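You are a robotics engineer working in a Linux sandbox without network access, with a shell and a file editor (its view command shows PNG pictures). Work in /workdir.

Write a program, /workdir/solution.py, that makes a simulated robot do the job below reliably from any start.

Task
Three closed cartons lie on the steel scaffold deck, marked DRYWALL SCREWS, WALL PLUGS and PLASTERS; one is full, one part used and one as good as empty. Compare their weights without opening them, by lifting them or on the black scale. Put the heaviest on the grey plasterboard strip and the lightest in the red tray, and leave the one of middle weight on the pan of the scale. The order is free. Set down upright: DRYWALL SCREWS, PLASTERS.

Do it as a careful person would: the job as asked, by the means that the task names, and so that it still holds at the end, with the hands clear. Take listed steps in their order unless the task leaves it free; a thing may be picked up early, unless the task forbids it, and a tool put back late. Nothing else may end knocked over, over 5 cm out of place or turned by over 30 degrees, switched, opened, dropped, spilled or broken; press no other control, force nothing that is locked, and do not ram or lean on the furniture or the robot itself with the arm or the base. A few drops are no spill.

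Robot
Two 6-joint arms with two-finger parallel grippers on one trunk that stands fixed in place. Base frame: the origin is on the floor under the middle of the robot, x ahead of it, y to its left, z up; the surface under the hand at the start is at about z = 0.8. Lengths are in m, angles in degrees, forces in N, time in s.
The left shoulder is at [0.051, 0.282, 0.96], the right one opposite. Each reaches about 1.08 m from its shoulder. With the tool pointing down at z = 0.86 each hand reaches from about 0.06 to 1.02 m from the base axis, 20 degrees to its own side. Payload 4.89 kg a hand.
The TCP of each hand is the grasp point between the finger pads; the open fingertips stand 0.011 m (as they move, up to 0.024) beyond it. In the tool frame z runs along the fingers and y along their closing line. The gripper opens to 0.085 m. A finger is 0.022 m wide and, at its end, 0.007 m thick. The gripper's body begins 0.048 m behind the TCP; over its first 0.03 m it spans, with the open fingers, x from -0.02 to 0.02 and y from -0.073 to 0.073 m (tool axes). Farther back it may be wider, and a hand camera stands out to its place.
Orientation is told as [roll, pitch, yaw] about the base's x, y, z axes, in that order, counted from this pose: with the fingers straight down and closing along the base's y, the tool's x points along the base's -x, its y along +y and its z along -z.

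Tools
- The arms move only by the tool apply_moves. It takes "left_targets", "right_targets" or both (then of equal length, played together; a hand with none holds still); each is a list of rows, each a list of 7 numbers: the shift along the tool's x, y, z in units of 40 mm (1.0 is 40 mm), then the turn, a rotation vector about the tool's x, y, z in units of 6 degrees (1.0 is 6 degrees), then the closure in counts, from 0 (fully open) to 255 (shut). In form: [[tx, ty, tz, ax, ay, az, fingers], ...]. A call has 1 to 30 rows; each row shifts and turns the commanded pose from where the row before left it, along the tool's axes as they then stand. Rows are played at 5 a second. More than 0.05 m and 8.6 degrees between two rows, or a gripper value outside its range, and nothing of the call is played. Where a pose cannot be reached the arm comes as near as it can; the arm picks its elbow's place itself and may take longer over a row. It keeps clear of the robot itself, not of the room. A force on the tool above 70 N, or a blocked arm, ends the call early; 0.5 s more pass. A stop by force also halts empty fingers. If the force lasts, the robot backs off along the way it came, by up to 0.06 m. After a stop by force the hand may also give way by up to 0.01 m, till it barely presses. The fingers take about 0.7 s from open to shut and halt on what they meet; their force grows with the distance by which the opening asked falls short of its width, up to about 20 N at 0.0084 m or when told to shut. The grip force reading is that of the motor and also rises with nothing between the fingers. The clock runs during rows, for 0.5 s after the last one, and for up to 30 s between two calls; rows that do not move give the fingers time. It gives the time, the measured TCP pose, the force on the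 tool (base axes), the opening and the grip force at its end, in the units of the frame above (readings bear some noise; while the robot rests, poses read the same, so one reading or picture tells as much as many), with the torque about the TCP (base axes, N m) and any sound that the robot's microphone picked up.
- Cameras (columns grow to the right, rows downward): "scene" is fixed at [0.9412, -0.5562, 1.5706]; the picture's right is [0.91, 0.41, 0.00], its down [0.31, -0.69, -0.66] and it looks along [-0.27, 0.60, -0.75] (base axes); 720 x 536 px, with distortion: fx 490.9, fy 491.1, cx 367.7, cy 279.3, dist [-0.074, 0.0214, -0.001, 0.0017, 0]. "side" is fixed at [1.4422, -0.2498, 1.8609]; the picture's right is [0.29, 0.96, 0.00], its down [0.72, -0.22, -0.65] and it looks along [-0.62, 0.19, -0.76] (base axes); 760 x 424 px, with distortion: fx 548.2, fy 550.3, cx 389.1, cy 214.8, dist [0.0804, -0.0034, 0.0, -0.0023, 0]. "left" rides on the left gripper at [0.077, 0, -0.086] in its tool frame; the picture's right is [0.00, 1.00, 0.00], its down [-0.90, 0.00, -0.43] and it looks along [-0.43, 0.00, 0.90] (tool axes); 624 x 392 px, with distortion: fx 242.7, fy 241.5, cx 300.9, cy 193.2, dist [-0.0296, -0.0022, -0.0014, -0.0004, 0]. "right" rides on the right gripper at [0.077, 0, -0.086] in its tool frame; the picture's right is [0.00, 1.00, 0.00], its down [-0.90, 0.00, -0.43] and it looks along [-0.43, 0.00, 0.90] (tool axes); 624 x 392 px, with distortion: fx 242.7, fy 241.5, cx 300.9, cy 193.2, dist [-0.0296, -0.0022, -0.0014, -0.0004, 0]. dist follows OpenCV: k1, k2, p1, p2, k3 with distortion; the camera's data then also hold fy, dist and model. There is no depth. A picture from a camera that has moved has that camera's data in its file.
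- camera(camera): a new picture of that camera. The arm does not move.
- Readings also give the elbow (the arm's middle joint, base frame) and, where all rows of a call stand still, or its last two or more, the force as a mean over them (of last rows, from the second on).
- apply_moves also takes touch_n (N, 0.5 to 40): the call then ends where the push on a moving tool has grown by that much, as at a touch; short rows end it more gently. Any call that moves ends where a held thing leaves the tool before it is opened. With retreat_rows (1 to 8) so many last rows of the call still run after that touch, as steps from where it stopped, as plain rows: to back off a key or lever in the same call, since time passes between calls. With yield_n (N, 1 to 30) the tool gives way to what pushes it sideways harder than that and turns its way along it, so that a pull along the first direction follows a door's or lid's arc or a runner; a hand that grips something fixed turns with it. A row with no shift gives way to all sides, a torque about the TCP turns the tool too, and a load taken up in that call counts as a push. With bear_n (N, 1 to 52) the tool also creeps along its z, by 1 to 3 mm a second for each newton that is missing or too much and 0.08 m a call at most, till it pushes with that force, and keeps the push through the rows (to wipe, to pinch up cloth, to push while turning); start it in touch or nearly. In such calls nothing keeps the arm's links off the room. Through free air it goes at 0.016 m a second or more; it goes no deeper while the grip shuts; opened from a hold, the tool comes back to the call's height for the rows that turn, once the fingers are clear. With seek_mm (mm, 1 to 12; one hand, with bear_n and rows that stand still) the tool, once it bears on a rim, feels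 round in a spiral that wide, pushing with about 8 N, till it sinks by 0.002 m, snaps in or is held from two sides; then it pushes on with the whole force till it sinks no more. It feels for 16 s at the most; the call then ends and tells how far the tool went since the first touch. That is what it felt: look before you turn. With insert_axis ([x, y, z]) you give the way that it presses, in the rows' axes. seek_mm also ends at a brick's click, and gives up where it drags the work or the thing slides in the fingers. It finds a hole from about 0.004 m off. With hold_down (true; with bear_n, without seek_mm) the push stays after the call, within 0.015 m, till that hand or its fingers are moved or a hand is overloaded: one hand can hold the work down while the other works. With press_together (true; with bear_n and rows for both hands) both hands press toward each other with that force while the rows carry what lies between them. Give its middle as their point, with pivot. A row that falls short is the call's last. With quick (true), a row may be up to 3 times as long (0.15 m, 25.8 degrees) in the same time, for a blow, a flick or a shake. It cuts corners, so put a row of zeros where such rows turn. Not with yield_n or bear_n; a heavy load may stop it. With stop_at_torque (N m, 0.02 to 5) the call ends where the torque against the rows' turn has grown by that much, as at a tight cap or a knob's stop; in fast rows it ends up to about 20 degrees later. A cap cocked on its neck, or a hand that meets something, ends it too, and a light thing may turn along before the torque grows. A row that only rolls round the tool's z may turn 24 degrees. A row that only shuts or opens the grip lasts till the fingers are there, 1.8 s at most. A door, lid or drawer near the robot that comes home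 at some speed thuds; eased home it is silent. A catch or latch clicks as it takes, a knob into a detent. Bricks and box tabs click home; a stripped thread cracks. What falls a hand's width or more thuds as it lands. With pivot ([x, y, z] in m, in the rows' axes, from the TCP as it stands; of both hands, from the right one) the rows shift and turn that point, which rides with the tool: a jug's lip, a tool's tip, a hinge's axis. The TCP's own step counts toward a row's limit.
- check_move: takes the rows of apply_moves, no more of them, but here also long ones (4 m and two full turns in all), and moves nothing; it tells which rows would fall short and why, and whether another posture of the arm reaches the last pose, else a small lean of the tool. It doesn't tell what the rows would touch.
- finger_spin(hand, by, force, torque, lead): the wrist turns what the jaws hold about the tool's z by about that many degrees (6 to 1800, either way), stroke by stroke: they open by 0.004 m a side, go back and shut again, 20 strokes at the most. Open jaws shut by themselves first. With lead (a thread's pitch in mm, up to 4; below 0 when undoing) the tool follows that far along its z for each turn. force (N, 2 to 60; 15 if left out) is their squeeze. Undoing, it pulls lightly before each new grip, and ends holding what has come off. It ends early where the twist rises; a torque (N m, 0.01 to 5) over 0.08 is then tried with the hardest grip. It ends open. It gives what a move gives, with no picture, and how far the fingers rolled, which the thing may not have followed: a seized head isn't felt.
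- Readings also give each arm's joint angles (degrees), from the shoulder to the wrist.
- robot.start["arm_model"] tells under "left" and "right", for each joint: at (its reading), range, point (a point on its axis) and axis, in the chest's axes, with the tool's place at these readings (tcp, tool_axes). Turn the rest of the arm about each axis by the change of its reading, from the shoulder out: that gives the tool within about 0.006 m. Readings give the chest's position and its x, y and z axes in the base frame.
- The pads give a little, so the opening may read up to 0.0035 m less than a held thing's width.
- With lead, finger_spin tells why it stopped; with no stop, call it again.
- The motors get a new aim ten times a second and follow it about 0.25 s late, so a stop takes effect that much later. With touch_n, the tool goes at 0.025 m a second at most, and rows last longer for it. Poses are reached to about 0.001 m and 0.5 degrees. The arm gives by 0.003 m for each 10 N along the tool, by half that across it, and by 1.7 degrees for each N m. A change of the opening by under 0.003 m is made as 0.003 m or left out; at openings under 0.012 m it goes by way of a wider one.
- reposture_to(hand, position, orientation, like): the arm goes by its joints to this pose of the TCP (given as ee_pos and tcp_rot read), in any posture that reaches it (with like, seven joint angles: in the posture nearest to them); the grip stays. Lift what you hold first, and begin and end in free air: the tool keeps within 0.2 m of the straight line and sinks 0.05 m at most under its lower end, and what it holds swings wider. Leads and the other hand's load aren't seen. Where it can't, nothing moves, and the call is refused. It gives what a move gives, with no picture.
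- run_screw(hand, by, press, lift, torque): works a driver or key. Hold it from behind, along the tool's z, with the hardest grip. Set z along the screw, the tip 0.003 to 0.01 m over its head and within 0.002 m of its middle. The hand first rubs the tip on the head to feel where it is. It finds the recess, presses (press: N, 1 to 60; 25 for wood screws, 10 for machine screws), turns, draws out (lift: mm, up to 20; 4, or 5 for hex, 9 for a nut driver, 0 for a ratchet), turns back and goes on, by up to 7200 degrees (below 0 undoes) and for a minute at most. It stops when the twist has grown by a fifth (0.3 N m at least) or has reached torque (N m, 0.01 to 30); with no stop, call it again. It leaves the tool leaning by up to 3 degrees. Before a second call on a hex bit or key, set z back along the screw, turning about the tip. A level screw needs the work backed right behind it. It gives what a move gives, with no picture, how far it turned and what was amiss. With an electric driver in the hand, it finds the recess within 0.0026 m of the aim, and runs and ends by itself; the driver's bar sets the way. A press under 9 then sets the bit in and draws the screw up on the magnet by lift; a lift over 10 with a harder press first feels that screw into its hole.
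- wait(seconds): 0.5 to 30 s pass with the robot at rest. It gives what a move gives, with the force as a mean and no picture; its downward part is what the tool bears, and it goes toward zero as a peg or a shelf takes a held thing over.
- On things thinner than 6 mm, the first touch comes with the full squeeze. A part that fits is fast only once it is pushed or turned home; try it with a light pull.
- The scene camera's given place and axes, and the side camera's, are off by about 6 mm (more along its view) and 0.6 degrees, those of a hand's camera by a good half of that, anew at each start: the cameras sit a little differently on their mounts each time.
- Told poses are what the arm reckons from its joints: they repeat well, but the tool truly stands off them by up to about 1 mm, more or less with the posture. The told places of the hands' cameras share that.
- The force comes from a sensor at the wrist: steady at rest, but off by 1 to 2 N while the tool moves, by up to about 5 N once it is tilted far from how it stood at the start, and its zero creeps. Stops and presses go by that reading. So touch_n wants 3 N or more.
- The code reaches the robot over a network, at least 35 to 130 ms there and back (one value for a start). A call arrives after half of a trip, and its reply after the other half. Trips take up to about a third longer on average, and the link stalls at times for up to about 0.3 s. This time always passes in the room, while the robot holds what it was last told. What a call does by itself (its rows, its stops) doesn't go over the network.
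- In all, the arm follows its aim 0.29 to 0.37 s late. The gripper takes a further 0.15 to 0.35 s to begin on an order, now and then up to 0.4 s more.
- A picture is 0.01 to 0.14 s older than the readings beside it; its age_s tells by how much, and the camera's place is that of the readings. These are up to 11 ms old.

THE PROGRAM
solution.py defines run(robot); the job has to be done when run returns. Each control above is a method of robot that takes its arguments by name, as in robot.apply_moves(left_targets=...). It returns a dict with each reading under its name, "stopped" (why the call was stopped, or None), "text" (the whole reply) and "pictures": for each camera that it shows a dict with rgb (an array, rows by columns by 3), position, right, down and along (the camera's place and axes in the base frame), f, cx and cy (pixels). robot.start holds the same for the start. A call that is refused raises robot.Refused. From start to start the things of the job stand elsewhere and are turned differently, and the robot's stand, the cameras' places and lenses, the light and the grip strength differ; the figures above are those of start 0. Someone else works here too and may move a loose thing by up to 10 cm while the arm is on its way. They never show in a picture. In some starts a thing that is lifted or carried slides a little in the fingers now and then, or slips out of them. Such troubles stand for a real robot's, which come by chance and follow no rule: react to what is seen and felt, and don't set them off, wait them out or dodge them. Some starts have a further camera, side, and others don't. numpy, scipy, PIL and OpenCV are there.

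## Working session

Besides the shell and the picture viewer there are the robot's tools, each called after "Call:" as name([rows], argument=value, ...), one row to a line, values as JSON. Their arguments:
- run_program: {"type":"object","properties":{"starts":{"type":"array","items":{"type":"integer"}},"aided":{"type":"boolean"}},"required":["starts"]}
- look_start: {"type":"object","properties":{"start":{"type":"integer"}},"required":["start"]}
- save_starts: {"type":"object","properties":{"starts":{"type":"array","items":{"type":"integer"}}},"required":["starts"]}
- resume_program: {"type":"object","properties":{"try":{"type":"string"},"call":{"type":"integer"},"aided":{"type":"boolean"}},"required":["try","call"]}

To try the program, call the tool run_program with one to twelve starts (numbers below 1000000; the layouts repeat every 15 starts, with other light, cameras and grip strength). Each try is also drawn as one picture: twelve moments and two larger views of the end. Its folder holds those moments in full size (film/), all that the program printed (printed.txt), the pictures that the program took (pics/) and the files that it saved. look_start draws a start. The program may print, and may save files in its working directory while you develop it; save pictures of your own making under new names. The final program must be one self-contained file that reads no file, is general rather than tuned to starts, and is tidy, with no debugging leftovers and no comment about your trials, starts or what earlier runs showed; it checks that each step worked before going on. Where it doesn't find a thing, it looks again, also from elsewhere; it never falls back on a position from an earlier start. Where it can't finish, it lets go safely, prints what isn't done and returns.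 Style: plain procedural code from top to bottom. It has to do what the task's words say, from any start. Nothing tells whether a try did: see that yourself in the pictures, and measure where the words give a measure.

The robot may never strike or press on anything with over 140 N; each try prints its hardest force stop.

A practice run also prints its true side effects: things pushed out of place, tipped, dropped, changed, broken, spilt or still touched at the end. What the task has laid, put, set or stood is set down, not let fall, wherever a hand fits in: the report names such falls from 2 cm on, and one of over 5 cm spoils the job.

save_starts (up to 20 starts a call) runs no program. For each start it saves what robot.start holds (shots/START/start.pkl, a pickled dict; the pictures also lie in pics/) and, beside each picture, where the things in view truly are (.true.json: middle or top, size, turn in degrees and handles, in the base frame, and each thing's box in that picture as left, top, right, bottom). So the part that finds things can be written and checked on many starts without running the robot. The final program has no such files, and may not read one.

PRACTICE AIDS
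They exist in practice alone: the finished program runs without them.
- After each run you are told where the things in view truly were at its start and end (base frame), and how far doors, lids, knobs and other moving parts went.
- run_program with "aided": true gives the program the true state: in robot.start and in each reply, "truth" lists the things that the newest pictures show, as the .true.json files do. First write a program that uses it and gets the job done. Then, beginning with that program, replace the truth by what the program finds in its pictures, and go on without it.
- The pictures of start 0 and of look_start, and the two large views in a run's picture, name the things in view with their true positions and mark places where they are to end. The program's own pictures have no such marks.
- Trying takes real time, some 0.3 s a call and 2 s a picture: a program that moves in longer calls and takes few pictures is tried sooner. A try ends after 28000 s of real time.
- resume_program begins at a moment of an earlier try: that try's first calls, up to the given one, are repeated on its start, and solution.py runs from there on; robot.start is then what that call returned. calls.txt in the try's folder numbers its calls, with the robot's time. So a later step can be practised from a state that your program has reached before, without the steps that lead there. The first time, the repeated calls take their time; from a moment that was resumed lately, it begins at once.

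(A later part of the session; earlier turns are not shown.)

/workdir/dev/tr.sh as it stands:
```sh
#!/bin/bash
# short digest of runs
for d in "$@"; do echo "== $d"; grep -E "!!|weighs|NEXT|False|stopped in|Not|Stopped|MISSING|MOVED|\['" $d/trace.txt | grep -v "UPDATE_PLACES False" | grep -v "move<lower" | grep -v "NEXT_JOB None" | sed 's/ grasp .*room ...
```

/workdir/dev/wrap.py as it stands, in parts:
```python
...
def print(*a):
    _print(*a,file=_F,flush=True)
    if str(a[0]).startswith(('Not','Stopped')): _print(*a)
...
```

Call:
run_program(starts=[114,111,118], aided=true)

```text
start 114: the program ran to its end; ended at 429 s after 225 calls; force stops 0; side effects: none; picture: runs/014_start114/film.png
truly, at the start (base frame, m): drywall screw box middle [0.566, -0.026, 0.84], turned -164.0 degrees; plasterboard strip middle [0.823, -0.022, 0.81], turned -122.0 degrees; plaster box middle [0.79, 0.201, 0.83], turned -31.0 degrees; reject tray middle [0.83, -0.29, 0.825], turned 0.0 degrees; wall plug box middle [0.656, -0.186, 0.83], turned -100.0 degrees; bench scale pan top [0.62, 0.288, 0.818], turned 0.0 degrees; grinder wheel middle [0.635, -0.348, 0.851], turned to -0.0 degrees (shut 0.0, open 360.0); angle grinder switch middle [0.544, -0.448, 0.877], turned to -0.0 degrees (shut 0.0, open 60.0); angle grinder middle [0.546, -0.467, 0.836], turned 67.0 degrees; bench scale middle [0.62, 0.27, 0.809], turned 0.0 degrees; bench scale tare button middle [0.675, 0.184, 0.819], slid to -0.0 (shut 0.0, open 0.002); grinding disc middle [0.722, -0.477, 0.803], turned 30.0 degrees; battery pack middle [0.486, -0.573, 0.845], turned 67.0 degrees; cordless screwdriver chuck middle [0.746, 0.428, 0.824], turned to -0.0 degrees (shut 0.0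, open 360.0); pack A catch middle [0.466, -0.622, 0.844], turned to -0.0 degrees (shut 0.0, open 28.0); screwdriver direction switch middle [0.818, 0.381, 0.855], turned to -0.0 degrees (shut 0.0, open 60.0)
truly, at the end (base frame, m): drywall screw box middle [0.822, -0.025, 0.856], turned -120.0 degrees; plasterboard strip middle [0.823, -0.022, 0.81], turned -122.0 degrees; plaster box middle [0.727, 0.11, 0.83], turned -30.0 degrees; reject tray middle [0.83, -0.29, 0.825], turned 0.0 degrees; wall plug box middle [0.622, 0.287, 0.848], turned -90.0 degrees; bench scale tare button middle [0.675, 0.184, 0.819], slid to -0.0 (shut 0.0, open 0.002); bench scale middle [0.62, 0.27, 0.809], turned 0.0 degrees; steel square middle [0.81, -0.114, 0.802], turned -22.0 degrees; screwdriver direction switch middle [0.818, 0.381, 0.855], turned to -0.0 degrees (shut 0.0, open 60.0); cordless screwdriver chuck middle [0.746, 0.428, 0.824], turned to -0.0 degrees (shut 0.0, open 360.0); cordless screwdriver middle [0.844, 0.393, 0.824], turned 144.0 degrees; safety glasses middle [0.63, 0.668, 0.813], turned 0.0 degrees; cordless screwdriver run button middle [0.825, 0.407, 0.824], slid to -0.0 (shut 0.0, open 0.004); hammer middle [0.865, 0.51, 0.815], turned 138.0 degrees
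truly, parts that move: grinder wheel turns from 0 (shut) to 360 (open) degrees: -0 at the start, -0 to -0 on the way, -0 at the end; angle grinder switch turns from 0 (shut) to 60 (open) degrees: -0 at the start, -0 to -0 on the way, -0 at the end; bench scale tare button slides from 0 (shut) to 2 (open) mm: -0 at the start, -0 to -0 on the way, -0 at the end; cordless screwdriver chuck turns from 0 (shut) to 360 (open) degrees: -0 at the start, -0 to -0 on the way, -0 at the end; pack A catch turns from 0 (shut) to 28 (open) degrees: -0 at the start, -0 to -0 on the way, -0 at the end; screwdriver direction switch turns from 0 (shut) to 60 (open) degrees: -0 at the start, -0 to -0 on the way, -0 at the end; cordless screwdriver run button slides from 0 (shut) to 4 (open) mm: -0 at the start, -0 to -0 on the way, -0 at the end
Stopped early: call cap
Not done: PLASTERS (1.1 N) to the red tray

start 111: the program ran to its end; ended at 510 s after 225 calls; force stops 0; side effects: dressing tipped; picture: runs/014_start111/film.png
truly, at the start (base frame, m): drywall screw box middle [0.68, -0.061, 0.84], turned -2.0 degrees; plasterboard strip middle [0.873, -0.072, 0.81], turned -122.0 degrees; plaster box middle [0.718, 0.036, 0.83], turned -88.0 degrees; reject tray middle [0.88, -0.34, 0.825], turned 0.0 degrees; wall plug box middle [0.583, -0.229, 0.83], turned 19.0 degrees; bench scale pan top [0.67, 0.238, 0.818], turned 0.0 degrees; grinder wheel middle [0.685, -0.398, 0.851], turned to -0.0 degrees (shut 0.0, open 360.0); angle grinder switch middle [0.594, -0.498, 0.877], turned to -0.0 degrees (shut 0.0, open 60.0); angle grinder middle [0.596, -0.517, 0.836], turned 67.0 degrees; bench scale middle [0.67, 0.22, 0.809], turned 0.0 degrees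; bench scale tare button middle [0.725, 0.134, 0.819], slid to -0.0 (shut 0.0, open 0.002); grinding disc middle [0.772, -0.527, 0.803], turned 30.0 degrees; steel square middle [0.86, -0.164, 0.802], turned -22.0 degrees; battery pack middle [0.536, -0.623, 0.845], turned 67.0 degrees; tape measure middle [0.905, -0.554, 0.818], turned -40.0 degrees; pack A catch middle [0.516, -0.672, 0.844], turned to -0.0 degrees (shut 0.0, open 28.0)
truly, at the end (base frame, m): drywall screw box middle [0.876, -0.068, 0.856], turned 59.0 degrees; plasterboard strip middle [0.873, -0.072, 0.81], turned -122.0 degrees; plaster box middle [0.88, -0.307, 0.844], turned -170.0 degrees; reject tray middle [0.884, -0.346, 0.825], turned 1.0 degrees; wall plug box middle [0.614, -0.142, 0.83], turned 20.0 degrees; bench scale pan top [0.67, 0.238, 0.818], turned 0.0 degrees; screwdriver direction switch middle [0.868, 0.331, 0.855], turned to -0.0 degrees (shut 0.0, open 60.0); angle grinder switch middle [0.594, -0.498, 0.877], turned to -0.0 degrees (shut 0.0, open 60.0); cordless screwdriver run button middle [0.875, 0.357, 0.824], slid to -0.0 (shut 0.0, open 0.004); cordless screwdriver middle [0.894, 0.343, 0.824], turned 144.0 degrees; cordless screwdriver chuck middle [0.796, 0.378, 0.824], turned to -0.0 degrees (shut 0.0, open 360.0); angle grinder middle [0.596, -0.517, 0.836], turned 67.0 degrees; grinder wheel middle [0.685, -0.398, 0.851], turned to -0.0 degrees (shut 0.0, open 360.0); battery pack middle [0.536, -0.623, 0.845], turned 67.0 degrees; hammer middle [0.915, 0.46, 0.815], turned 138.0 degrees; bench scale middle [0.67, 0.22, 0.809], turned 0.0 degrees
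truly, parts that move: grinder wheel turns from 0 (shut) to 360 (open) degrees: -0 at the start, -0 to -0 on the way, -0 at the end; angle grinder switch turns from 0 (shut) to 60 (open) degrees: -0 at the start, -0 to -0 on the way, -0 at the end; bench scale tare button slides from 0 (shut) to 2 (open) mm: -0 at the start, -0 to -0 on the way, -0 at the end; pack A catch turns from 0 (shut) to 28 (open) degrees: -0 at the start, -0 to -0 on the way, -0 at the end; screwdriver direction switch turns from 0 (shut) to 60 (open) degrees: -0 at the start, -0 to -0 on the way, -0 at the end; cordless screwdriver chuck turns from 0 (shut) to 360 (open) degrees: -0 at the start, -0 to -0 on the way, -0 at the end; cordless screwdriver run button slides from 0 (shut) to 4 (open) mm: -0 at the start, -0 to -0 on the way, -0 at the end
Stopped early: call cap
Not done: WALL PLUGS (5.1 N) to the scale
Not done: PLASTERS (0.2 N) to the red tray

start 118: the program ran to its end; ended at 358 s after 198 calls; force stops 0; side effects: none; picture: runs/014_start118/film.png
truly, at the start (base frame, m): drywall screw box middle [0.615, -0.007, 0.84], turned -140.0 degrees; plasterboard strip middle [0.873, -0.022, 0.81], turned -122.0 degrees; plaster box middle [0.65, 0.1, 0.83], turned 0.0 degrees; reject tray middle [0.88, -0.29, 0.825], turned 0.0 degrees; wall plug box middle [0.63, -0.183, 0.83], turned 117.0 degrees; bench scale pan top [0.67, 0.288, 0.818], turned 0.0 degrees; grinder wheel middle [0.685, -0.348, 0.851], turned to -0.0 degrees (shut 0.0, open 360.0); angle grinder switch middle [0.594, -0.448, 0.877], turned to -0.0 degrees (shut 0.0, open 60.0); angle grinder middle [0.596, -0.467, 0.836], turned 67.0 degrees; bench scale middle [0.67, 0.27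, 0.809], turned 0.0 degrees; bench scale tare button middle [0.725, 0.184, 0.819], slid to -0.0 (shut 0.0, open 0.002); battery pack middle [0.536, -0.573, 0.845], turned 67.0 degrees; grinding disc middle [0.772, -0.477, 0.803], turned 30.0 degrees
truly, at the end (base frame, m): drywall screw box middle [0.876, -0.021, 0.856], turned -120.0 degrees; plasterboard strip middle [0.873, -0.022, 0.81], turned -122.0 degrees; plaster box middle [0.884, -0.29, 0.834], turned 1.0 degrees; reject tray middle [0.88, -0.29, 0.825], turned 0.0 degrees; wall plug box middle [0.674, 0.291, 0.848], turned 90.0 degrees; bench scale pan top [0.67, 0.288, 0.818], turned 0.0 degrees; grinder wheel middle [0.685, -0.348, 0.851], turned to -0.0 degrees (shut 0.0, open 360.0); angle grinder switch middle [0.594, -0.448, 0.877], turned to -0.0 degrees (shut 0.0, open 60.0); bench scale middle [0.67, 0.27, 0.809], turned 0.0 degrees; bench scale tare button middle [0.725, 0.184, 0.819], slid to -0.0 (shut 0.0, open 0.002); angle grinder middle [0.596, -0.467, 0.836], turned 67.0 degrees
truly, parts that move: grinder wheel turns from 0 (shut) to 360 (open) degrees: -0 at the start, -0 to -0 on the way, -0 at the end; angle grinder switch turns from 0 (shut) to 60 (open) degrees: -0 at the start, -0 to -0 on the way, -0 at the end; bench scale tare button slides from 0 (shut) to 2 (open) mm: -0 at the start, -0 to -0 on the way, -0 at the end; screwdriver direction switch turns from 0 (shut) to 60 (open) degrees: -0 at the start, -0 to -0 on the way, -0 at the end; cordless screwdriver chuck turns from 0 (shut) to 360 (open) degrees: -0 at the start, -0 to -0 on the way, -0 at the end; cordless screwdriver run button slides from 0 (shut) to 4 (open) mm: -0 at the start, -0 to -0 on the way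, -0 at the end; pack A catch turns from 0 (shut) to 28 (open) degrees: -0 at the start, -0 to -0 on the way, -0 at the end
```

```bash
cd /workdir/dev; ./tr.sh ../runs/014_start* | cut -c1-200; echo; grep -nE "set_jaws|weighs" ../runs/014_start114/trace.txt | sed 's/\[[^]]*\] \[[^]]*\] F//' | cut -c1-150
```

```text
== ../runs/014_start111
WALL PLUGS right -> None goal [ 0.584 -0.229  0.83 ] tool [ 0. -0. 18.] cost 0.26 room 0.0145 0.1s
LIFT_AND_WEIGH WALL P weighs 5.0 0.0s
PLASTERS right -> None goal [0.719 0.038 0.83 ] tool [  0.  -0. -88.] cost 0.43 room 0.0158 0.1s
LIFT_AND_WEIGH PLASTE weighs 0.5 0.0s
SCREWS right -> None goal [ 0.681 -0.06   0.84 ] tool [ 0. -0. -2.] cost 0.62 room 0.0143 0.0s
LIFT_AND_WEIGH DRYWAL weighs 10.8 0.0s
SCREWS right -> strip goal [ 0.875 -0.07   0.856] tool [ 0. -0. 59.] cost 1.02 room 0.0081 0.5s
  83 158.3 r move<move_up<lift_and_weigh [0.6802, -0.0612, 0.8839] [0.1, -0.1, -2.1] F [0.7, 0.1, -9.2] w 0.0739 25.0 held [ 1.  0. 34.] tilt 0 stopped in row 3 (right hand): the force on the tool cha
LIFT_AND_WEIGH False 0.0s
SCREWS right -> strip goal [ 0.875 -0.07   0.856] tool [ 0. -0. 59.] cost 1.06 room 0.0079 0.5s
LIFT_AND_WEIGH DRYWAL weighs 11.0 0.0s
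PLASTERS right -> red tray goal [ 0.881 -0.34   0.835] tool [  0.  -0. -89.] cost 2.66 room 0.0158 0.3s
LIFT_AND_WEIGH PLASTE weighs 0.2 0.0s
   !! moved red tray [0.88, -0.34, 0.825] 0.0 -> [0.886, -0.351, 0.825] 2.0 0 apply_moves
   !! moved red tray [0.886, -0.351, 0.825] 2.0 -> [0.884, -0.346, 0.825] 1.0 0 apply_moves
LOOK_CLOSELY False PLASTE [  0.7 -33.3  -9. ] y80.7 t0/90 | DRYWAL [ 0.8 -1.8  0. ] y0.1 t0/1 | WALL P [-0.5  1.1  0. ] y0.3 t0/0 0.2s
WALL PLUGS left -> scale goal [0.672 0.241 0.848] tool [ 0. -0. -0.] cost 1.94 room 0.0145 0.3s
LIFT_AND_WEIGH WALL P weighs 5.1 0.0s
  198 426.0 l move<travel<carry [0.6287, -0.1185, 0.878] [-1.0, -0.1, 13.5] F [0.0, 0.5, 2.6] w 0.0636 0.2 held [ 20. -19.  48.] tilt 0 stopped in row 7 (left hand): the held thing left the tool; the 
SET_DOWN False 0.1s
LOWER False 0.0479 0.0s
PUT_BACK False 0.0s
WALL PLUGS left -> None goal [ 0.724 -0.02   0.855] tool [ 0. 45. 60.] cost 33.18 room 0.0043 2.2s
Stopped early: call cap
Not done: WALL PLUGS (5.1 N) to the scale
Not done: PLASTERS (0.2 N) to the red tray
== ../runs/014_start114
SCREWS right -> None goal [ 0.568 -0.027  0.84 ] tool [ 0. -0. 16.] cost 0.25 room 0.0345 0.1s
LIFT_AND_WEIGH DRYWAL weighs 11.0 0.0s
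WALL PLUGS right -> None goal [ 0.656 -0.185  0.83 ] tool [ 0. -0. 80.] cost 0.41 room 0.0145 0.1s
LIFT_AND_WEIGH WALL P weighs 4.7 0.0s
PLASTERS left -> None goal [0.792 0.2   0.83 ] tool [  0.  -0. -31.] cost 0.49 room 0.0158 0.0s
LIFT_AND_WEIGH PLASTE weighs 0.8 0.0s
SCREWS left -> strip goal [ 0.823 -0.023  0.856] tool [ 0. -0. 59.] cost 1.19 room 0.0345 0.6s
LIFT_AND_WEIGH DRYWAL weighs 10.5 0.0s
WALL PLUGS left -> scale goal [0.622 0.288 0.848] tool [ 0. -0. 90.] cost 1.84 room 0.0145 0.3s
   !! moved WALL PLUGS [0.656, -0.186, 0.83] -100.0 -> [0.608, -0.103, 0.83] -100.0 0 apply_moves
TAKE_HOLD False 0.0s
WALL PLUGS left -> scale goal [0.622 0.288 0.848] tool [ 0. -0. 90.] cost 1.62 room 0.0145 0.3s
LIFT_AND_WEIGH WALL P weighs 4.2 0.0s
  134 253.0 l move<travel<carry [0.6124, 0.073, 0.8787] [0.0, 0.1, 84.4] F [-0.5, -0.2, 0.6] w 0.0612 0.2 held [17. -3. 49.] tilt 0 stopped in row 11 (left hand): the held thing left the tool; the com
SET_DOWN False 0.1s
LOWER False 0.0486 0.0s
PUT_BACK False 0.0s
WALL PLUGS left -> scale goal [0.622 0.288 0.848] tool [ 0. -0. 90.] cost 1.17 room 0.0145 0.2s
LIFT_AND_WEIGH WALL P weighs 5.0 0.0s
  163 312.8 l move<travel<carry [0.6193, 0.2124, 0.8963] [-0.3, 0.2, 88.5] F [-0.4, 0.2, 0.3] w 0.0636 0.0 held [51.  1. 48.] tilt 0 stopped in row 8 (left hand): the held thing left the tool; the com
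SET_DOWN False 0.1s
LOWER False 0.0662 0.0s
PUT_BACK False 0.0s
WALL PLUGS left -> scale goal [0.622 0.288 0.848] tool [ 0. -0. 90.] cost 0.85 room 0.0110 0.2s
LIFT_AND_WEIGH WALL P weighs 4.8 0.0s
PLASTERS left -> None goal [0.728 0.11  0.83 ] tool [  0.  -0. -30.] cost 10.83 room 0.0158 0.3s
LIFT_AND_WEIGH PLASTE weighs 1.1 0.0s
PLASTERS right -> red tray goal [ 0.832 -0.29   0.835] tool [ 0. -0.  0.] cost 2.94 room 0.0158 0.1s
Stopped early: call cap
Not done: PLASTERS (1.1 N) to the red tray
== ../runs/014_start118
SCREWS right -> None goal [ 0.618 -0.006  0.84 ] tool [ 0. -0. 40.] cost 0.31 room 0.0345 0.1s
LIFT_AND_WEIGH DRYWAL weighs 10.8 0.0s
WALL PLUGS right -> None goal [ 0.63  -0.181  0.83 ] tool [  0.  -0. -63.] cost 0.37 room 0.0145 0.1s
LIFT_AND_WEIGH WALL P weighs 5.1 0.0s
PLASTERS right -> None goal [0.65  0.101 0.83 ] tool [ 0. -0. -0.] cost 2.82 room 0.0068 0.0s
LIFT_AND_WEIGH PLASTE weighs 0.0 0.0s
SCREWS right -> strip goal [ 0.876 -0.021  0.856] tool [  0. -15.  60.] cost 2.19 room 0.0321 0.6s
LIFT_AND_WEIGH DRYWAL weighs 11.4 0.0s
PLASTERS right -> red tray goal [ 0.885 -0.29   0.835] tool [ 0. -0.  0.] cost 2.57 room 0.0158 0.3s
LIFT_AND_WEIGH PLASTE weighs 0.3 0.0s
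WALL PLUGS left -> scale goal [0.674 0.291 0.848] tool [  0.  -0. -90.] cost 2.06 room 0.0145 0.1s
LIFT_AND_WEIGH WALL P weighs 4.9 0.0s
  138 253.6 l move<travel<carry [0.6414, -0.0566, 0.8767] [-0.5, -0.1, -70.5] F [-1.0, 1.5, 1.9] w 0.068 0.1 held [-18.  -6.  47.] tilt 0 stopped in row 7 (left hand): the held thing left the tool; th
SET_DOWN False 0.1s
LOWER False 0.0466 0.0s
PUT_BACK False 0.0s
WALL PLUGS left -> scale goal [0.674 0.291 0.848] tool [  0.  -0. -90.] cost 1.57 room 0.0145 0.1s
LIFT_AND_WEIGH WALL P weighs 5.2 0.0s
LOOK_CLOSELY False WALL P [-0.5 -0.5  0. ] y0.1 t0/0 | DRYWAL [2.5 2.8 0. ] y0.7 t0/1 | PLASTE [ 0.9 -0.4  1. ] y-0.7 t0/0 0.3s

15:  19 44.3 r set_jaws<take_hold  [0.7, -1.7, 1.7] w 0.0748 6.4   
18:  22 48.6 r set_jaws<lift_and_weigh  [0.2, -0.7, -10.6] w 0.0736 27.8 held [ 0. -0. -0.] tilt 0  
22:LIFT_AND_WEIGH DRYWAL weighs 11.0 0.0s
26:  28 59.4 r set_jaws<let_go<do_job  [0.0, -0.5, 0.1] w 0.0852 0.2 held [-1. -1.  1.] tilt 0  
38:  39 79.3 r set_jaws<take_hold  [1.2, -0.2, 0.3] w 0.0744 6.6   
41:  42 83.6 r set_jaws<lift_and_weigh  [0.2, -0.5, -4.9] w 0.0736 25.8 held [ 1.  0. -0.] tilt 0  
45:LIFT_AND_WEIGH WALL P weighs 4.7 0.0s
49:  48 94.5 r set_jaws<let_go<do_job  [0.1, -0.6, 0.6] w 0.0852 0.0 held [ 1. -0.  0.] tilt 0  
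62:  60 117.2 l set_jaws<take_hold  [-1.3, -0.2, 0.7] w 0.0396 5.5   
68:LIFT_AND_WEIGH PLASTE weighs 0.8 0.0s
72:  68 131.1 l set_jaws<let_go<do_job  [-0.5, 0.1, 0.7] w 0.054 0.0 held [ 1. -0. -1.] tilt 0  
84:  79 151.1 l set_jaws<take_hold  [0.0, -1.5, 1.9] w 0.0744 6.7   
87:  82 155.4 l set_jaws<lift_and_weigh  [-0.1, 0.2, -10.1] w 0.0736 27.2 held [ 4. -0. -0.] tilt 0  
91:LIFT_AND_WEIGH DRYWAL weighs 10.5 0.0s
97:  93 172.3 l set_jaws<let_go<do_job  [-0.1, -0.2, 0.9] w 0.0852 0.0 held [2. 1. 5.] tilt 1  
110:  104 192.4 l set_jaws<take_hold  [-0.6, -0.1, 0.9] w 0.0724 0.0   
112:  105 193.7 l set_jaws<let_go<do_job  [-0.7, 0.0, 0.8] w 0.0852 0.1   
129:  126 239.2 l set_jaws<take_hold  [-0.1, 0.6, 0.6] w 0.0744 5.8   
132:  129 243.5 l set_jaws<lift_and_weigh  [-0.4, 0.0, -4.9] w 0.0736 26.0 held [2. 1. 2.] tilt 0  
136:LIFT_AND_WEIGH WALL P weighs 4.2 0.0s
142:  135 254.1 l set_jaws<let_go<do_job  [0.0, -0.1, 0.9] w 0.0852 0.1 held [17. -3. 47.] tilt 0  
158:  155 299.0 l set_jaws<take_hold  [-0.8, 0.0, 0.7] w 0.0744 6.0   
161:  158 303.4 l set_jaws<lift_and_weigh  [-1.1, -0.7, -4.3] w 0.0736 26.8 held [ 2. -0.  0.] tilt 0  
165:LIFT_AND_WEIGH WALL P weighs 5.0 0.0s
171:  164 314.0 l set_jaws<let_go<do_job  [-0.2, 0.2, 0.4] w 0.0852 0.2 held [51.  1. 47.] tilt 0  
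187:  184 358.1 l set_jaws<take_hold  [0.6, -0.3, 2.3] w 0.0744 6.3   
190:  187 362.4 l set_jaws<lift_and_weigh  [-0.6, -0.4, -4.5] w 0.0736 26.3 held [1. 0. 2.] tilt 0  
194:LIFT_AND_WEIGH WALL P weighs 4.8 0.0s
201:  199 378.8 l set_jaws<let_go<do_job  [0.2, -0.7, 0.3] w 0.0852 0.1 held [ 1. -0.  8.] tilt 0  
213:  210 399.7 l set_jaws<take_hold  [-0.2, 0.5, 0.8] w 0.0396 6.2   
219:LIFT_AND_WEIGH PLASTE weighs 1.1 0.0s
225:  220 417.1 l set_jaws<let_go<do_job  [-0.4, -0.5, 0.9] w 0.054 0.0 held [ 2. -1. 21.] tilt 0  
```

```bash
cd /workdir/dev; awk '/NEXT_JOB PLASTERS right -> red/{f=1} f&&c++<24' ../runs/014_start111/trace.txt | cut -c1-210; grep -A32 "^PUT_BACK False" ../runs/014_start111/trace.txt | grep -E "SURVEY|NEXT|LOOK" | cut -c1-260; grep SURVEY ../runs/014_start111/trace.txt | cut -c1-330
cat > ../solution.py <<'E'
def run(robot):
    for o in (0.037,0.034):
        r=robot.apply_moves(right_targets=[[0]*6+[round(255*(1-o/0.085))]]); print(o,r['right_width'],r['right_grasp_force'],r['right_ee_pos'],r['stopped'])
        r=robot.wait(seconds=1); print('  later',r['right_width'],r['right_grasp_force'])
E
```

```text
NEXT_JOB PLASTERS right -> red tray goal [ 0.881 -0.34   0.835] tool [  0.  -0. -89.] cost 2.66 grasp [0.    0.    0.005] room 0.0158 0.3s
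  114 206.2 r move<travel<approach [0.8753, -0.0691, 0.944] [0.1, -0.1, 59.5] F [0.2, -0.4, -0.3] w 0.0851 0.0   
  115 211.5 r move<travel<approach [0.7207, 0.0351, 0.9446] [0.0, -0.2, -87.9] F [0.6, -0.4, 0.1] w 0.0851 0.0   
LOOK_CLOSELY True PLASTE [1.8 1.9 0. ] y0.1 t0/0 | DRYWAL [ 0.8 -1.8  0. ] y0.1 t0/1 | WALL P [-0.5  1.1  0. ] y0.3 t0/0 0.4s
  117 215.0 r move<approach [0.7204, 0.0372, 0.892] [0.1, 0.3, -87.9] F [0.0, 0.2, 0.2] w 0.0543 0.2   
LOOK_CLOSELY True PLASTE [1.7 2.2 0. ] y0.1 t0/0 | DRYWAL [ 0.8 -1.8  0. ] y0.1 t0/1 | WALL P [-0.5  1.1  0. ] y0.3 t0/0 0.4s
  119 217.1 r move<take_hold [0.7204, 0.0372, 0.892] [-0.1, -0.2, -87.9] F [-0.1, 0.1, 0.2] w 0.0543 0.1   
  120 222.1 r move<take_hold [0.7212, 0.037, 0.8348] [0.0, -0.2, -87.9] F [0.1, -0.1, -0.2] w 0.0543 0.0   
  121 223.5 r load_on<take_hold [0.7212, 0.037, 0.8348] [0.0, -0.2, -87.9] F [0.0, 0.2, 0.2] w 0.0543 0.0   
  122 224.8 r set_jaws<take_hold [0.7211, 0.0369, 0.8347] [0.1, 0.3, -87.9] F [0.1, 0.0, 0.0] w 0.0395 5.0   
  123 226.5 r move<move_up<lift_and_weigh [0.721, 0.0371, 0.8396] [0.1, 0.3, -87.9] F [0.4, -0.1, -0.8] w 0.0395 5.0 held [-2. -0. -1.] tilt 0  
  124 227.9 r load_on<lift_and_weigh [0.721, 0.0371, 0.8395] [0.1, 0.3, -87.9] F [0.0, -0.3, -0.4] w 0.0395 5.0 held [-2. -0. -1.] tilt 0  
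  125 229.8 r move<move_up<lift_and_weigh [0.7204, 0.037, 0.8675] [0.1, 0.3, -87.9] F [-0.2, -0.3, -1.1] w 0.0395 4.2 held [-2.  1. -1.] tilt 0  
  126 231.5 r move<move_up<lift_and_weigh [0.7207, 0.037, 0.8611] [0.1, 0.3, -87.9] F [0.3, -0.4, -0.1] w 0.0395 5.1 held [-2.  0. -1.] tilt 0  
  127 232.9 r load_on<lift_and_weigh [0.7207, 0.037, 0.861] [0.1, 0.3, -87.9] F [-0.1, -0.5, 0.0] w 0.0395 5.0 held [-2.  0. -0.] tilt 0  
LIFT_AND_WEIGH PLASTE weighs 0.2 0.0s
  128 234.5 r move<travel<carry [0.7206, 0.0371, 0.8775] [0.1, 0.3, -87.9] F [-0.1, -0.2, -1.1] w 0.0395 4.8 held [-2.  0. -1.] tilt 0  
  129 237.6 r move<travel<carry [0.7198, -0.1637, 0.8783] [0.0, -0.2, -88.3] F [0.0, 0.1, -0.7] w 0.0395 4.0 held [14. -0. 42.] tilt 0  
  130 239.3 r move<travel<carry [0.7195, -0.1641, 0.9278] [0.0, -0.3, -88.3] F [-0.1, -0.2, -0.7] w 0.0395 4.6 held [14. -0. 42.] tilt 0  
   !! moved red tray [0.88, -0.34, 0.825] 0.0 -> [0.886, -0.351, 0.825] 2.0 0 apply_moves
  131 242.6 r move<travel<carry [0.8807, -0.3404, 0.9271] [0.4, 0.2, -89.3] F [0.0, -0.1, -0.3] w 0.0395 5.1 held [34.  1. 22.] tilt 58  
   !! moved red tray [0.886, -0.351, 0.825] 2.0 -> [0.884, -0.346, 0.825] 1.0 0 apply_moves
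  135 247.5 r move<lower [0.8805, -0.3404, 0.856] [-0.2, -0.1, -89.3] F [0.3, -0.1, 0.6] w 0.0395 5.2 held [33. -0.  6.] tilt 90  
  136 248.8 r move<lower [0.8804, -0.3404, 0.8557] [-0.3, -0.1, -89.3] F [-0.3, -0.5, 0.5] w 0.0395 5.7 held [33.  0.  6.] tilt 90 stopped in row 3 (right hand): the force on the tool changed by as muc 
SURVEY DRYWAL [-0.2  3.4  0. ] y1.2 t0/1 | WALL P [-7.6 -1.2  7.5] y0.9 t90/0 | PLASTE [-273.8  183.6  -14. ] y10.4 t0/90 | plaste [ 1.9  2.3 -2. ] y1.4 t0/1 | scale [2.3 3.3 0. ] y-0.1 t0/0 | red tr [-3.3  5.7  0. ] y-0.3 t0/0 48.1s
NEXT_JOB WALL PLUGS left -> None goal [ 0.724 -0.02   0.855] tool [ 0. 45. 60.] cost 33.18 grasp [-0.06 -0.    0.  ] room 0.0043 2.2s
SURVEY DRYWAL [ 0.7 -0.3  0. ] y0.3 t0/0 | WALL P [ 1.3 -0.5  0. ] y-0.6 t0/0 | PLASTE [0.7 2.  0. ] y0.3 t0/0 | plaste [ 1.9  2.3 -2. ] y1.4 t0/1 | scale [2.3 3.3 0. ] y-0.1 t0/0 | red tr [ 0.7 -0.3  0. ] y0.7 t0/0 17.6s
SURVEY DRYWAL [-0.7  3.3  0. ] y1.2 t0/1 | WALL P [2.  0.8 0. ] y0.0 t0/0 | PLASTE [ 1.3 -0.6 -0.4] y166.8 t89/90 | plaste [ 1.9  2.3 -2. ] y1.4 t0/1 | scale [2.3 3.3 0. ] y-0.1 t0/0 | red tr [-3.3  5.7  0. ] y-0.3 t0/0 112.9s
SURVEY DRYWAL [-0.2  3.4  0. ] y1.2 t0/1 | WALL P [-7.6 -1.2  7.5] y0.9 t90/0 | PLASTE [-273.8  183.6  -14. ] y10.4 t0/90 | plaste [ 1.9  2.3 -2. ] y1.4 t0/1 | scale [2.3 3.3 0. ] y-0.1 t0/0 | red tr [-3.3  5.7  0. ] y-0.3 t0/0 48.1s
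```

Call:
resume_program(try="013_start114", call=199)

```text
start 114: the program ran to its end; ended at 373 s after 4 calls; force stops 0; side effects: dressing is still touched; picture: runs/015_start114/film.png
truly, at the start (base frame, m): drywall screw box middle [0.566, -0.026, 0.84], turned -164.0 degrees; plasterboard strip middle [0.823, -0.022, 0.81], turned -122.0 degrees; plaster box middle [0.79, 0.201, 0.83], turned -31.0 degrees; reject tray middle [0.83, -0.29, 0.825], turned 0.0 degrees; wall plug box middle [0.656, -0.186, 0.83], turned -100.0 degrees; bench scale pan top [0.62, 0.288, 0.818], turned 0.0 degrees; grinder wheel middle [0.635, -0.348, 0.851], turned to -0.0 degrees (shut 0.0, open 360.0); angle grinder switch middle [0.544, -0.448, 0.877], turned to -0.0 degrees (shut 0.0, open 60.0); angle grinder middle [0.546, -0.467, 0.836], turned 67.0 degrees; bench scale middle [0.62, 0.27, 0.809], turned 0.0 degrees; bench scale tare button middle [0.675, 0.184, 0.819], slid to -0.0 (shut 0.0, open 0.002); grinding disc middle [0.722, -0.477, 0.803], turned 30.0 degrees; battery pack middle [0.486, -0.573, 0.845], turned 67.0 degrees; cordless screwdriver chuck middle [0.746, 0.428, 0.824], turned to -0.0 degrees (shut 0.0, open 360.0); pack A catch middle [0.466, -0.622, 0.844], turned to -0.0 degrees (shut 0.0, open 28.0); screwdriver direction switch middle [0.818, 0.381, 0.855], turned to -0.0 degrees (shut 0.0, open 60.0)
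truly, at the end (base frame, m): drywall screw box middle [0.822, -0.024, 0.856], turned -121.0 degrees; plasterboard strip middle [0.823, -0.022, 0.81], turned -122.0 degrees; plaster box middle [0.727, 0.11, 0.83], turned -30.0 degrees; reject tray middle [0.83, -0.29, 0.825], turned 0.0 degrees; wall plug box middle [0.622, 0.286, 0.848], turned -90.0 degrees; bench scale pan top [0.62, 0.288, 0.818], turned 0.0 degrees; bench scale tare button middle [0.675, 0.184, 0.819], slid to -0.0 (shut 0.0, open 0.002); bench scale middle [0.62, 0.27, 0.809], turned 0.0 degrees; steel square middle [0.81, -0.114, 0.802], turned -22.0 degrees; screwdriver direction switch middle [0.818, 0.381, 0.855], turned to -0.0 degrees (shut 0.0, open 60.0); cordless screwdriver middle [0.844, 0.393, 0.824], turned 144.0 degrees; cordless screwdriver chuck middle [0.746, 0.428, 0.824], turned to -0.0 degrees (shut 0.0, open 360.0); cordless screwdriver run button middle [0.825, 0.407, 0.824], slid to -0.0 (shut 0.0, open 0.004); safety glasses middle [0.63, 0.668, 0.813], turned 0.0 degrees; hammer middle [0.865, 0.51, 0.815], turned 138.0 degrees
truly, parts that move: grinder wheel turns from 0 (shut) to 360 (open) degrees: -0 at the start, -0 to -0 on the way, -0 at the end; angle grinder switch turns from 0 (shut) to 60 (open) degrees: -0 at the start, -0 to -0 on the way, -0 at the end; bench scale tare button slides from 0 (shut) to 2 (open) mm: -0 at the start, -0 to -0 on the way, -0 at the end; cordless screwdriver chuck turns from 0 (shut) to 360 (open) degrees: -0 at the start, -0 to -0 on the way, -0 at the end; pack A catch turns from 0 (shut) to 28 (open) degrees: -0 at the start, -0 to -0 on the way, -0 at the end; screwdriver direction switch turns from 0 (shut) to 60 (open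) degrees: -0 at the start, -0 to -0 on the way, -0 at the end; cordless screwdriver run button slides from 0 (shut) to 4 (open) mm: -0 at the start, -0 to -0 on the way, -0 at the end
0.037 0.0372 0.0 [0.7267, 0.1095, 0.835] None
  later 0.0372 0.1
0.034 0.0364 5.5 [0.7267, 0.1095, 0.8352] None
  later 0.0364 6.1
```

```bash
cd /workdir/dev; python3 - <<'E'
import glob,re
for f in sorted(glob.glob('../runs/0*/trace.txt')):
    prev=None;out=[]
    for l in open(f):
        m=re.search(r'^ +(\d+) \S+ \w (\S+) .* w (\S+) (\S+) held \[(.*?)\] tilt (\d+)',l)
        if not m or 'let_go' in l or 'scenario' in l: prev=None if 'let_go' in l else prev; continue
        v=[float(x) for x in m[5].split()]; t=int(m[6])
        if prev and float(m[4])>2 and (abs(v[2]-prev[0][2])>4 or abs(v[0]-prev[0][0])>6) and 'weigh' not in m[2]: out.append('%s w%d [%d,%d]t%d'%(m[2].split('<')[1][:4],float(m[3])*1000,v[0],v[2],t))
        prev=(v,t)
    if out: print(f.split('/')[2],*out,sep=' | ')
E
cat t10.py | head -20; python3 t10.py 014_start111
```

```text
007_start42 | lowe w73 [-1,7]t1
007_start47 | trav w73 [3,7]t1
007_start48 | trav w74 [1,8]t0
008_start39 | trav w73 [1,7]t0
009_start50 | move w73 [2,37]t0 | trav w73 [28,20]t35 | trav w73 [11,14]t18 | trav w73 [12,14]t19 | trav w39 [1,6]t0 | trav w39 [2,9]t1 | trav w39 [1,6]t0 | trav w39 [1,9]t1 | trav w39 [2,7]t1
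009_start53 | move w73 [5,27]t10 | trav w73 [1,11]t1 | trav w73 [1,17]t1 | trav w73 [1,15]t1
011_start50 | trav w39 [25,6]t61 | trav w73 [0,5]t0 | trav w39 [2,5]t89 | trav w39 [1,13]t90 | lowe w39 [1,32]t90
011_start53 | trav w73 [3,9]t0 | trav w73 [1,6]t0 | trav w73 [2,13]t1
011_start62 | trav w39 [10,23]t21 | trav w39 [0,17]t1
011_start72 | trav w39 [0,6]t0 | trav w73 [0,7]t0
012_start45 | trav w73 [3,13]t1
012_start53 | trav w73 [2,6]t1 | trav w73 [2,8]t1
012_start62 | trav w39 [0,7]t50 | trav w73 [-2,8]t1
014_start111 | trav w39 [14,42]t0 | trav w39 [34,22]t58 | lowe w39 [33,6]t90
014_start114 | lowe w73 [3,5]t1 | trav w73 [1,7]t1
014_start118 | trav w39 [0,7]t1 | trav w39 [0,12]t0
"""list the surveys of a run: picture indices"""
from rl import *
import sys
def surveys(L):
    out=[];cur=[]
    for i,(k,kw,r) in enumerate(L):
        if k=='camera':
            c=kw['camera']
            if c in SIDE and r[c+'_ee_pos'][2]>1.04 and r[c+'_width']>0.084: cur.append(i)
            elif c not in SIDE and len(cur)>=4: cur.append(i)
            elif cur: out.append(cur); cur=[]
        elif cur and L[cur[-1]][1]['camera'] not in SIDE: out.append(cur); cur=[]
    if cur: out.append(cur)
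    return [c for c in out if len(c)>=5]
if __name__=='__main__':
  for run in sys.argv[1:]:
    L=load_log(run)
    for idx in surveys(L):
        T=truths(L,idx[-1]); print(run,idx,[(n[:6],T[n]['centre'],T[n]['tilt']) for n in CARTONS if T[n]['tilt']>2])
014_start111 [2, 4, 6, 8, 9, 10] []
014_start111 [141, 143, 145, 147, 148, 149] [('PLASTE', [0.88, -0.307, 0.844], 90)]
014_start111 [202, 204, 206, 208, 209, 210] [('PLASTE', [0.88, -0.307, 0.844], 90)]
```

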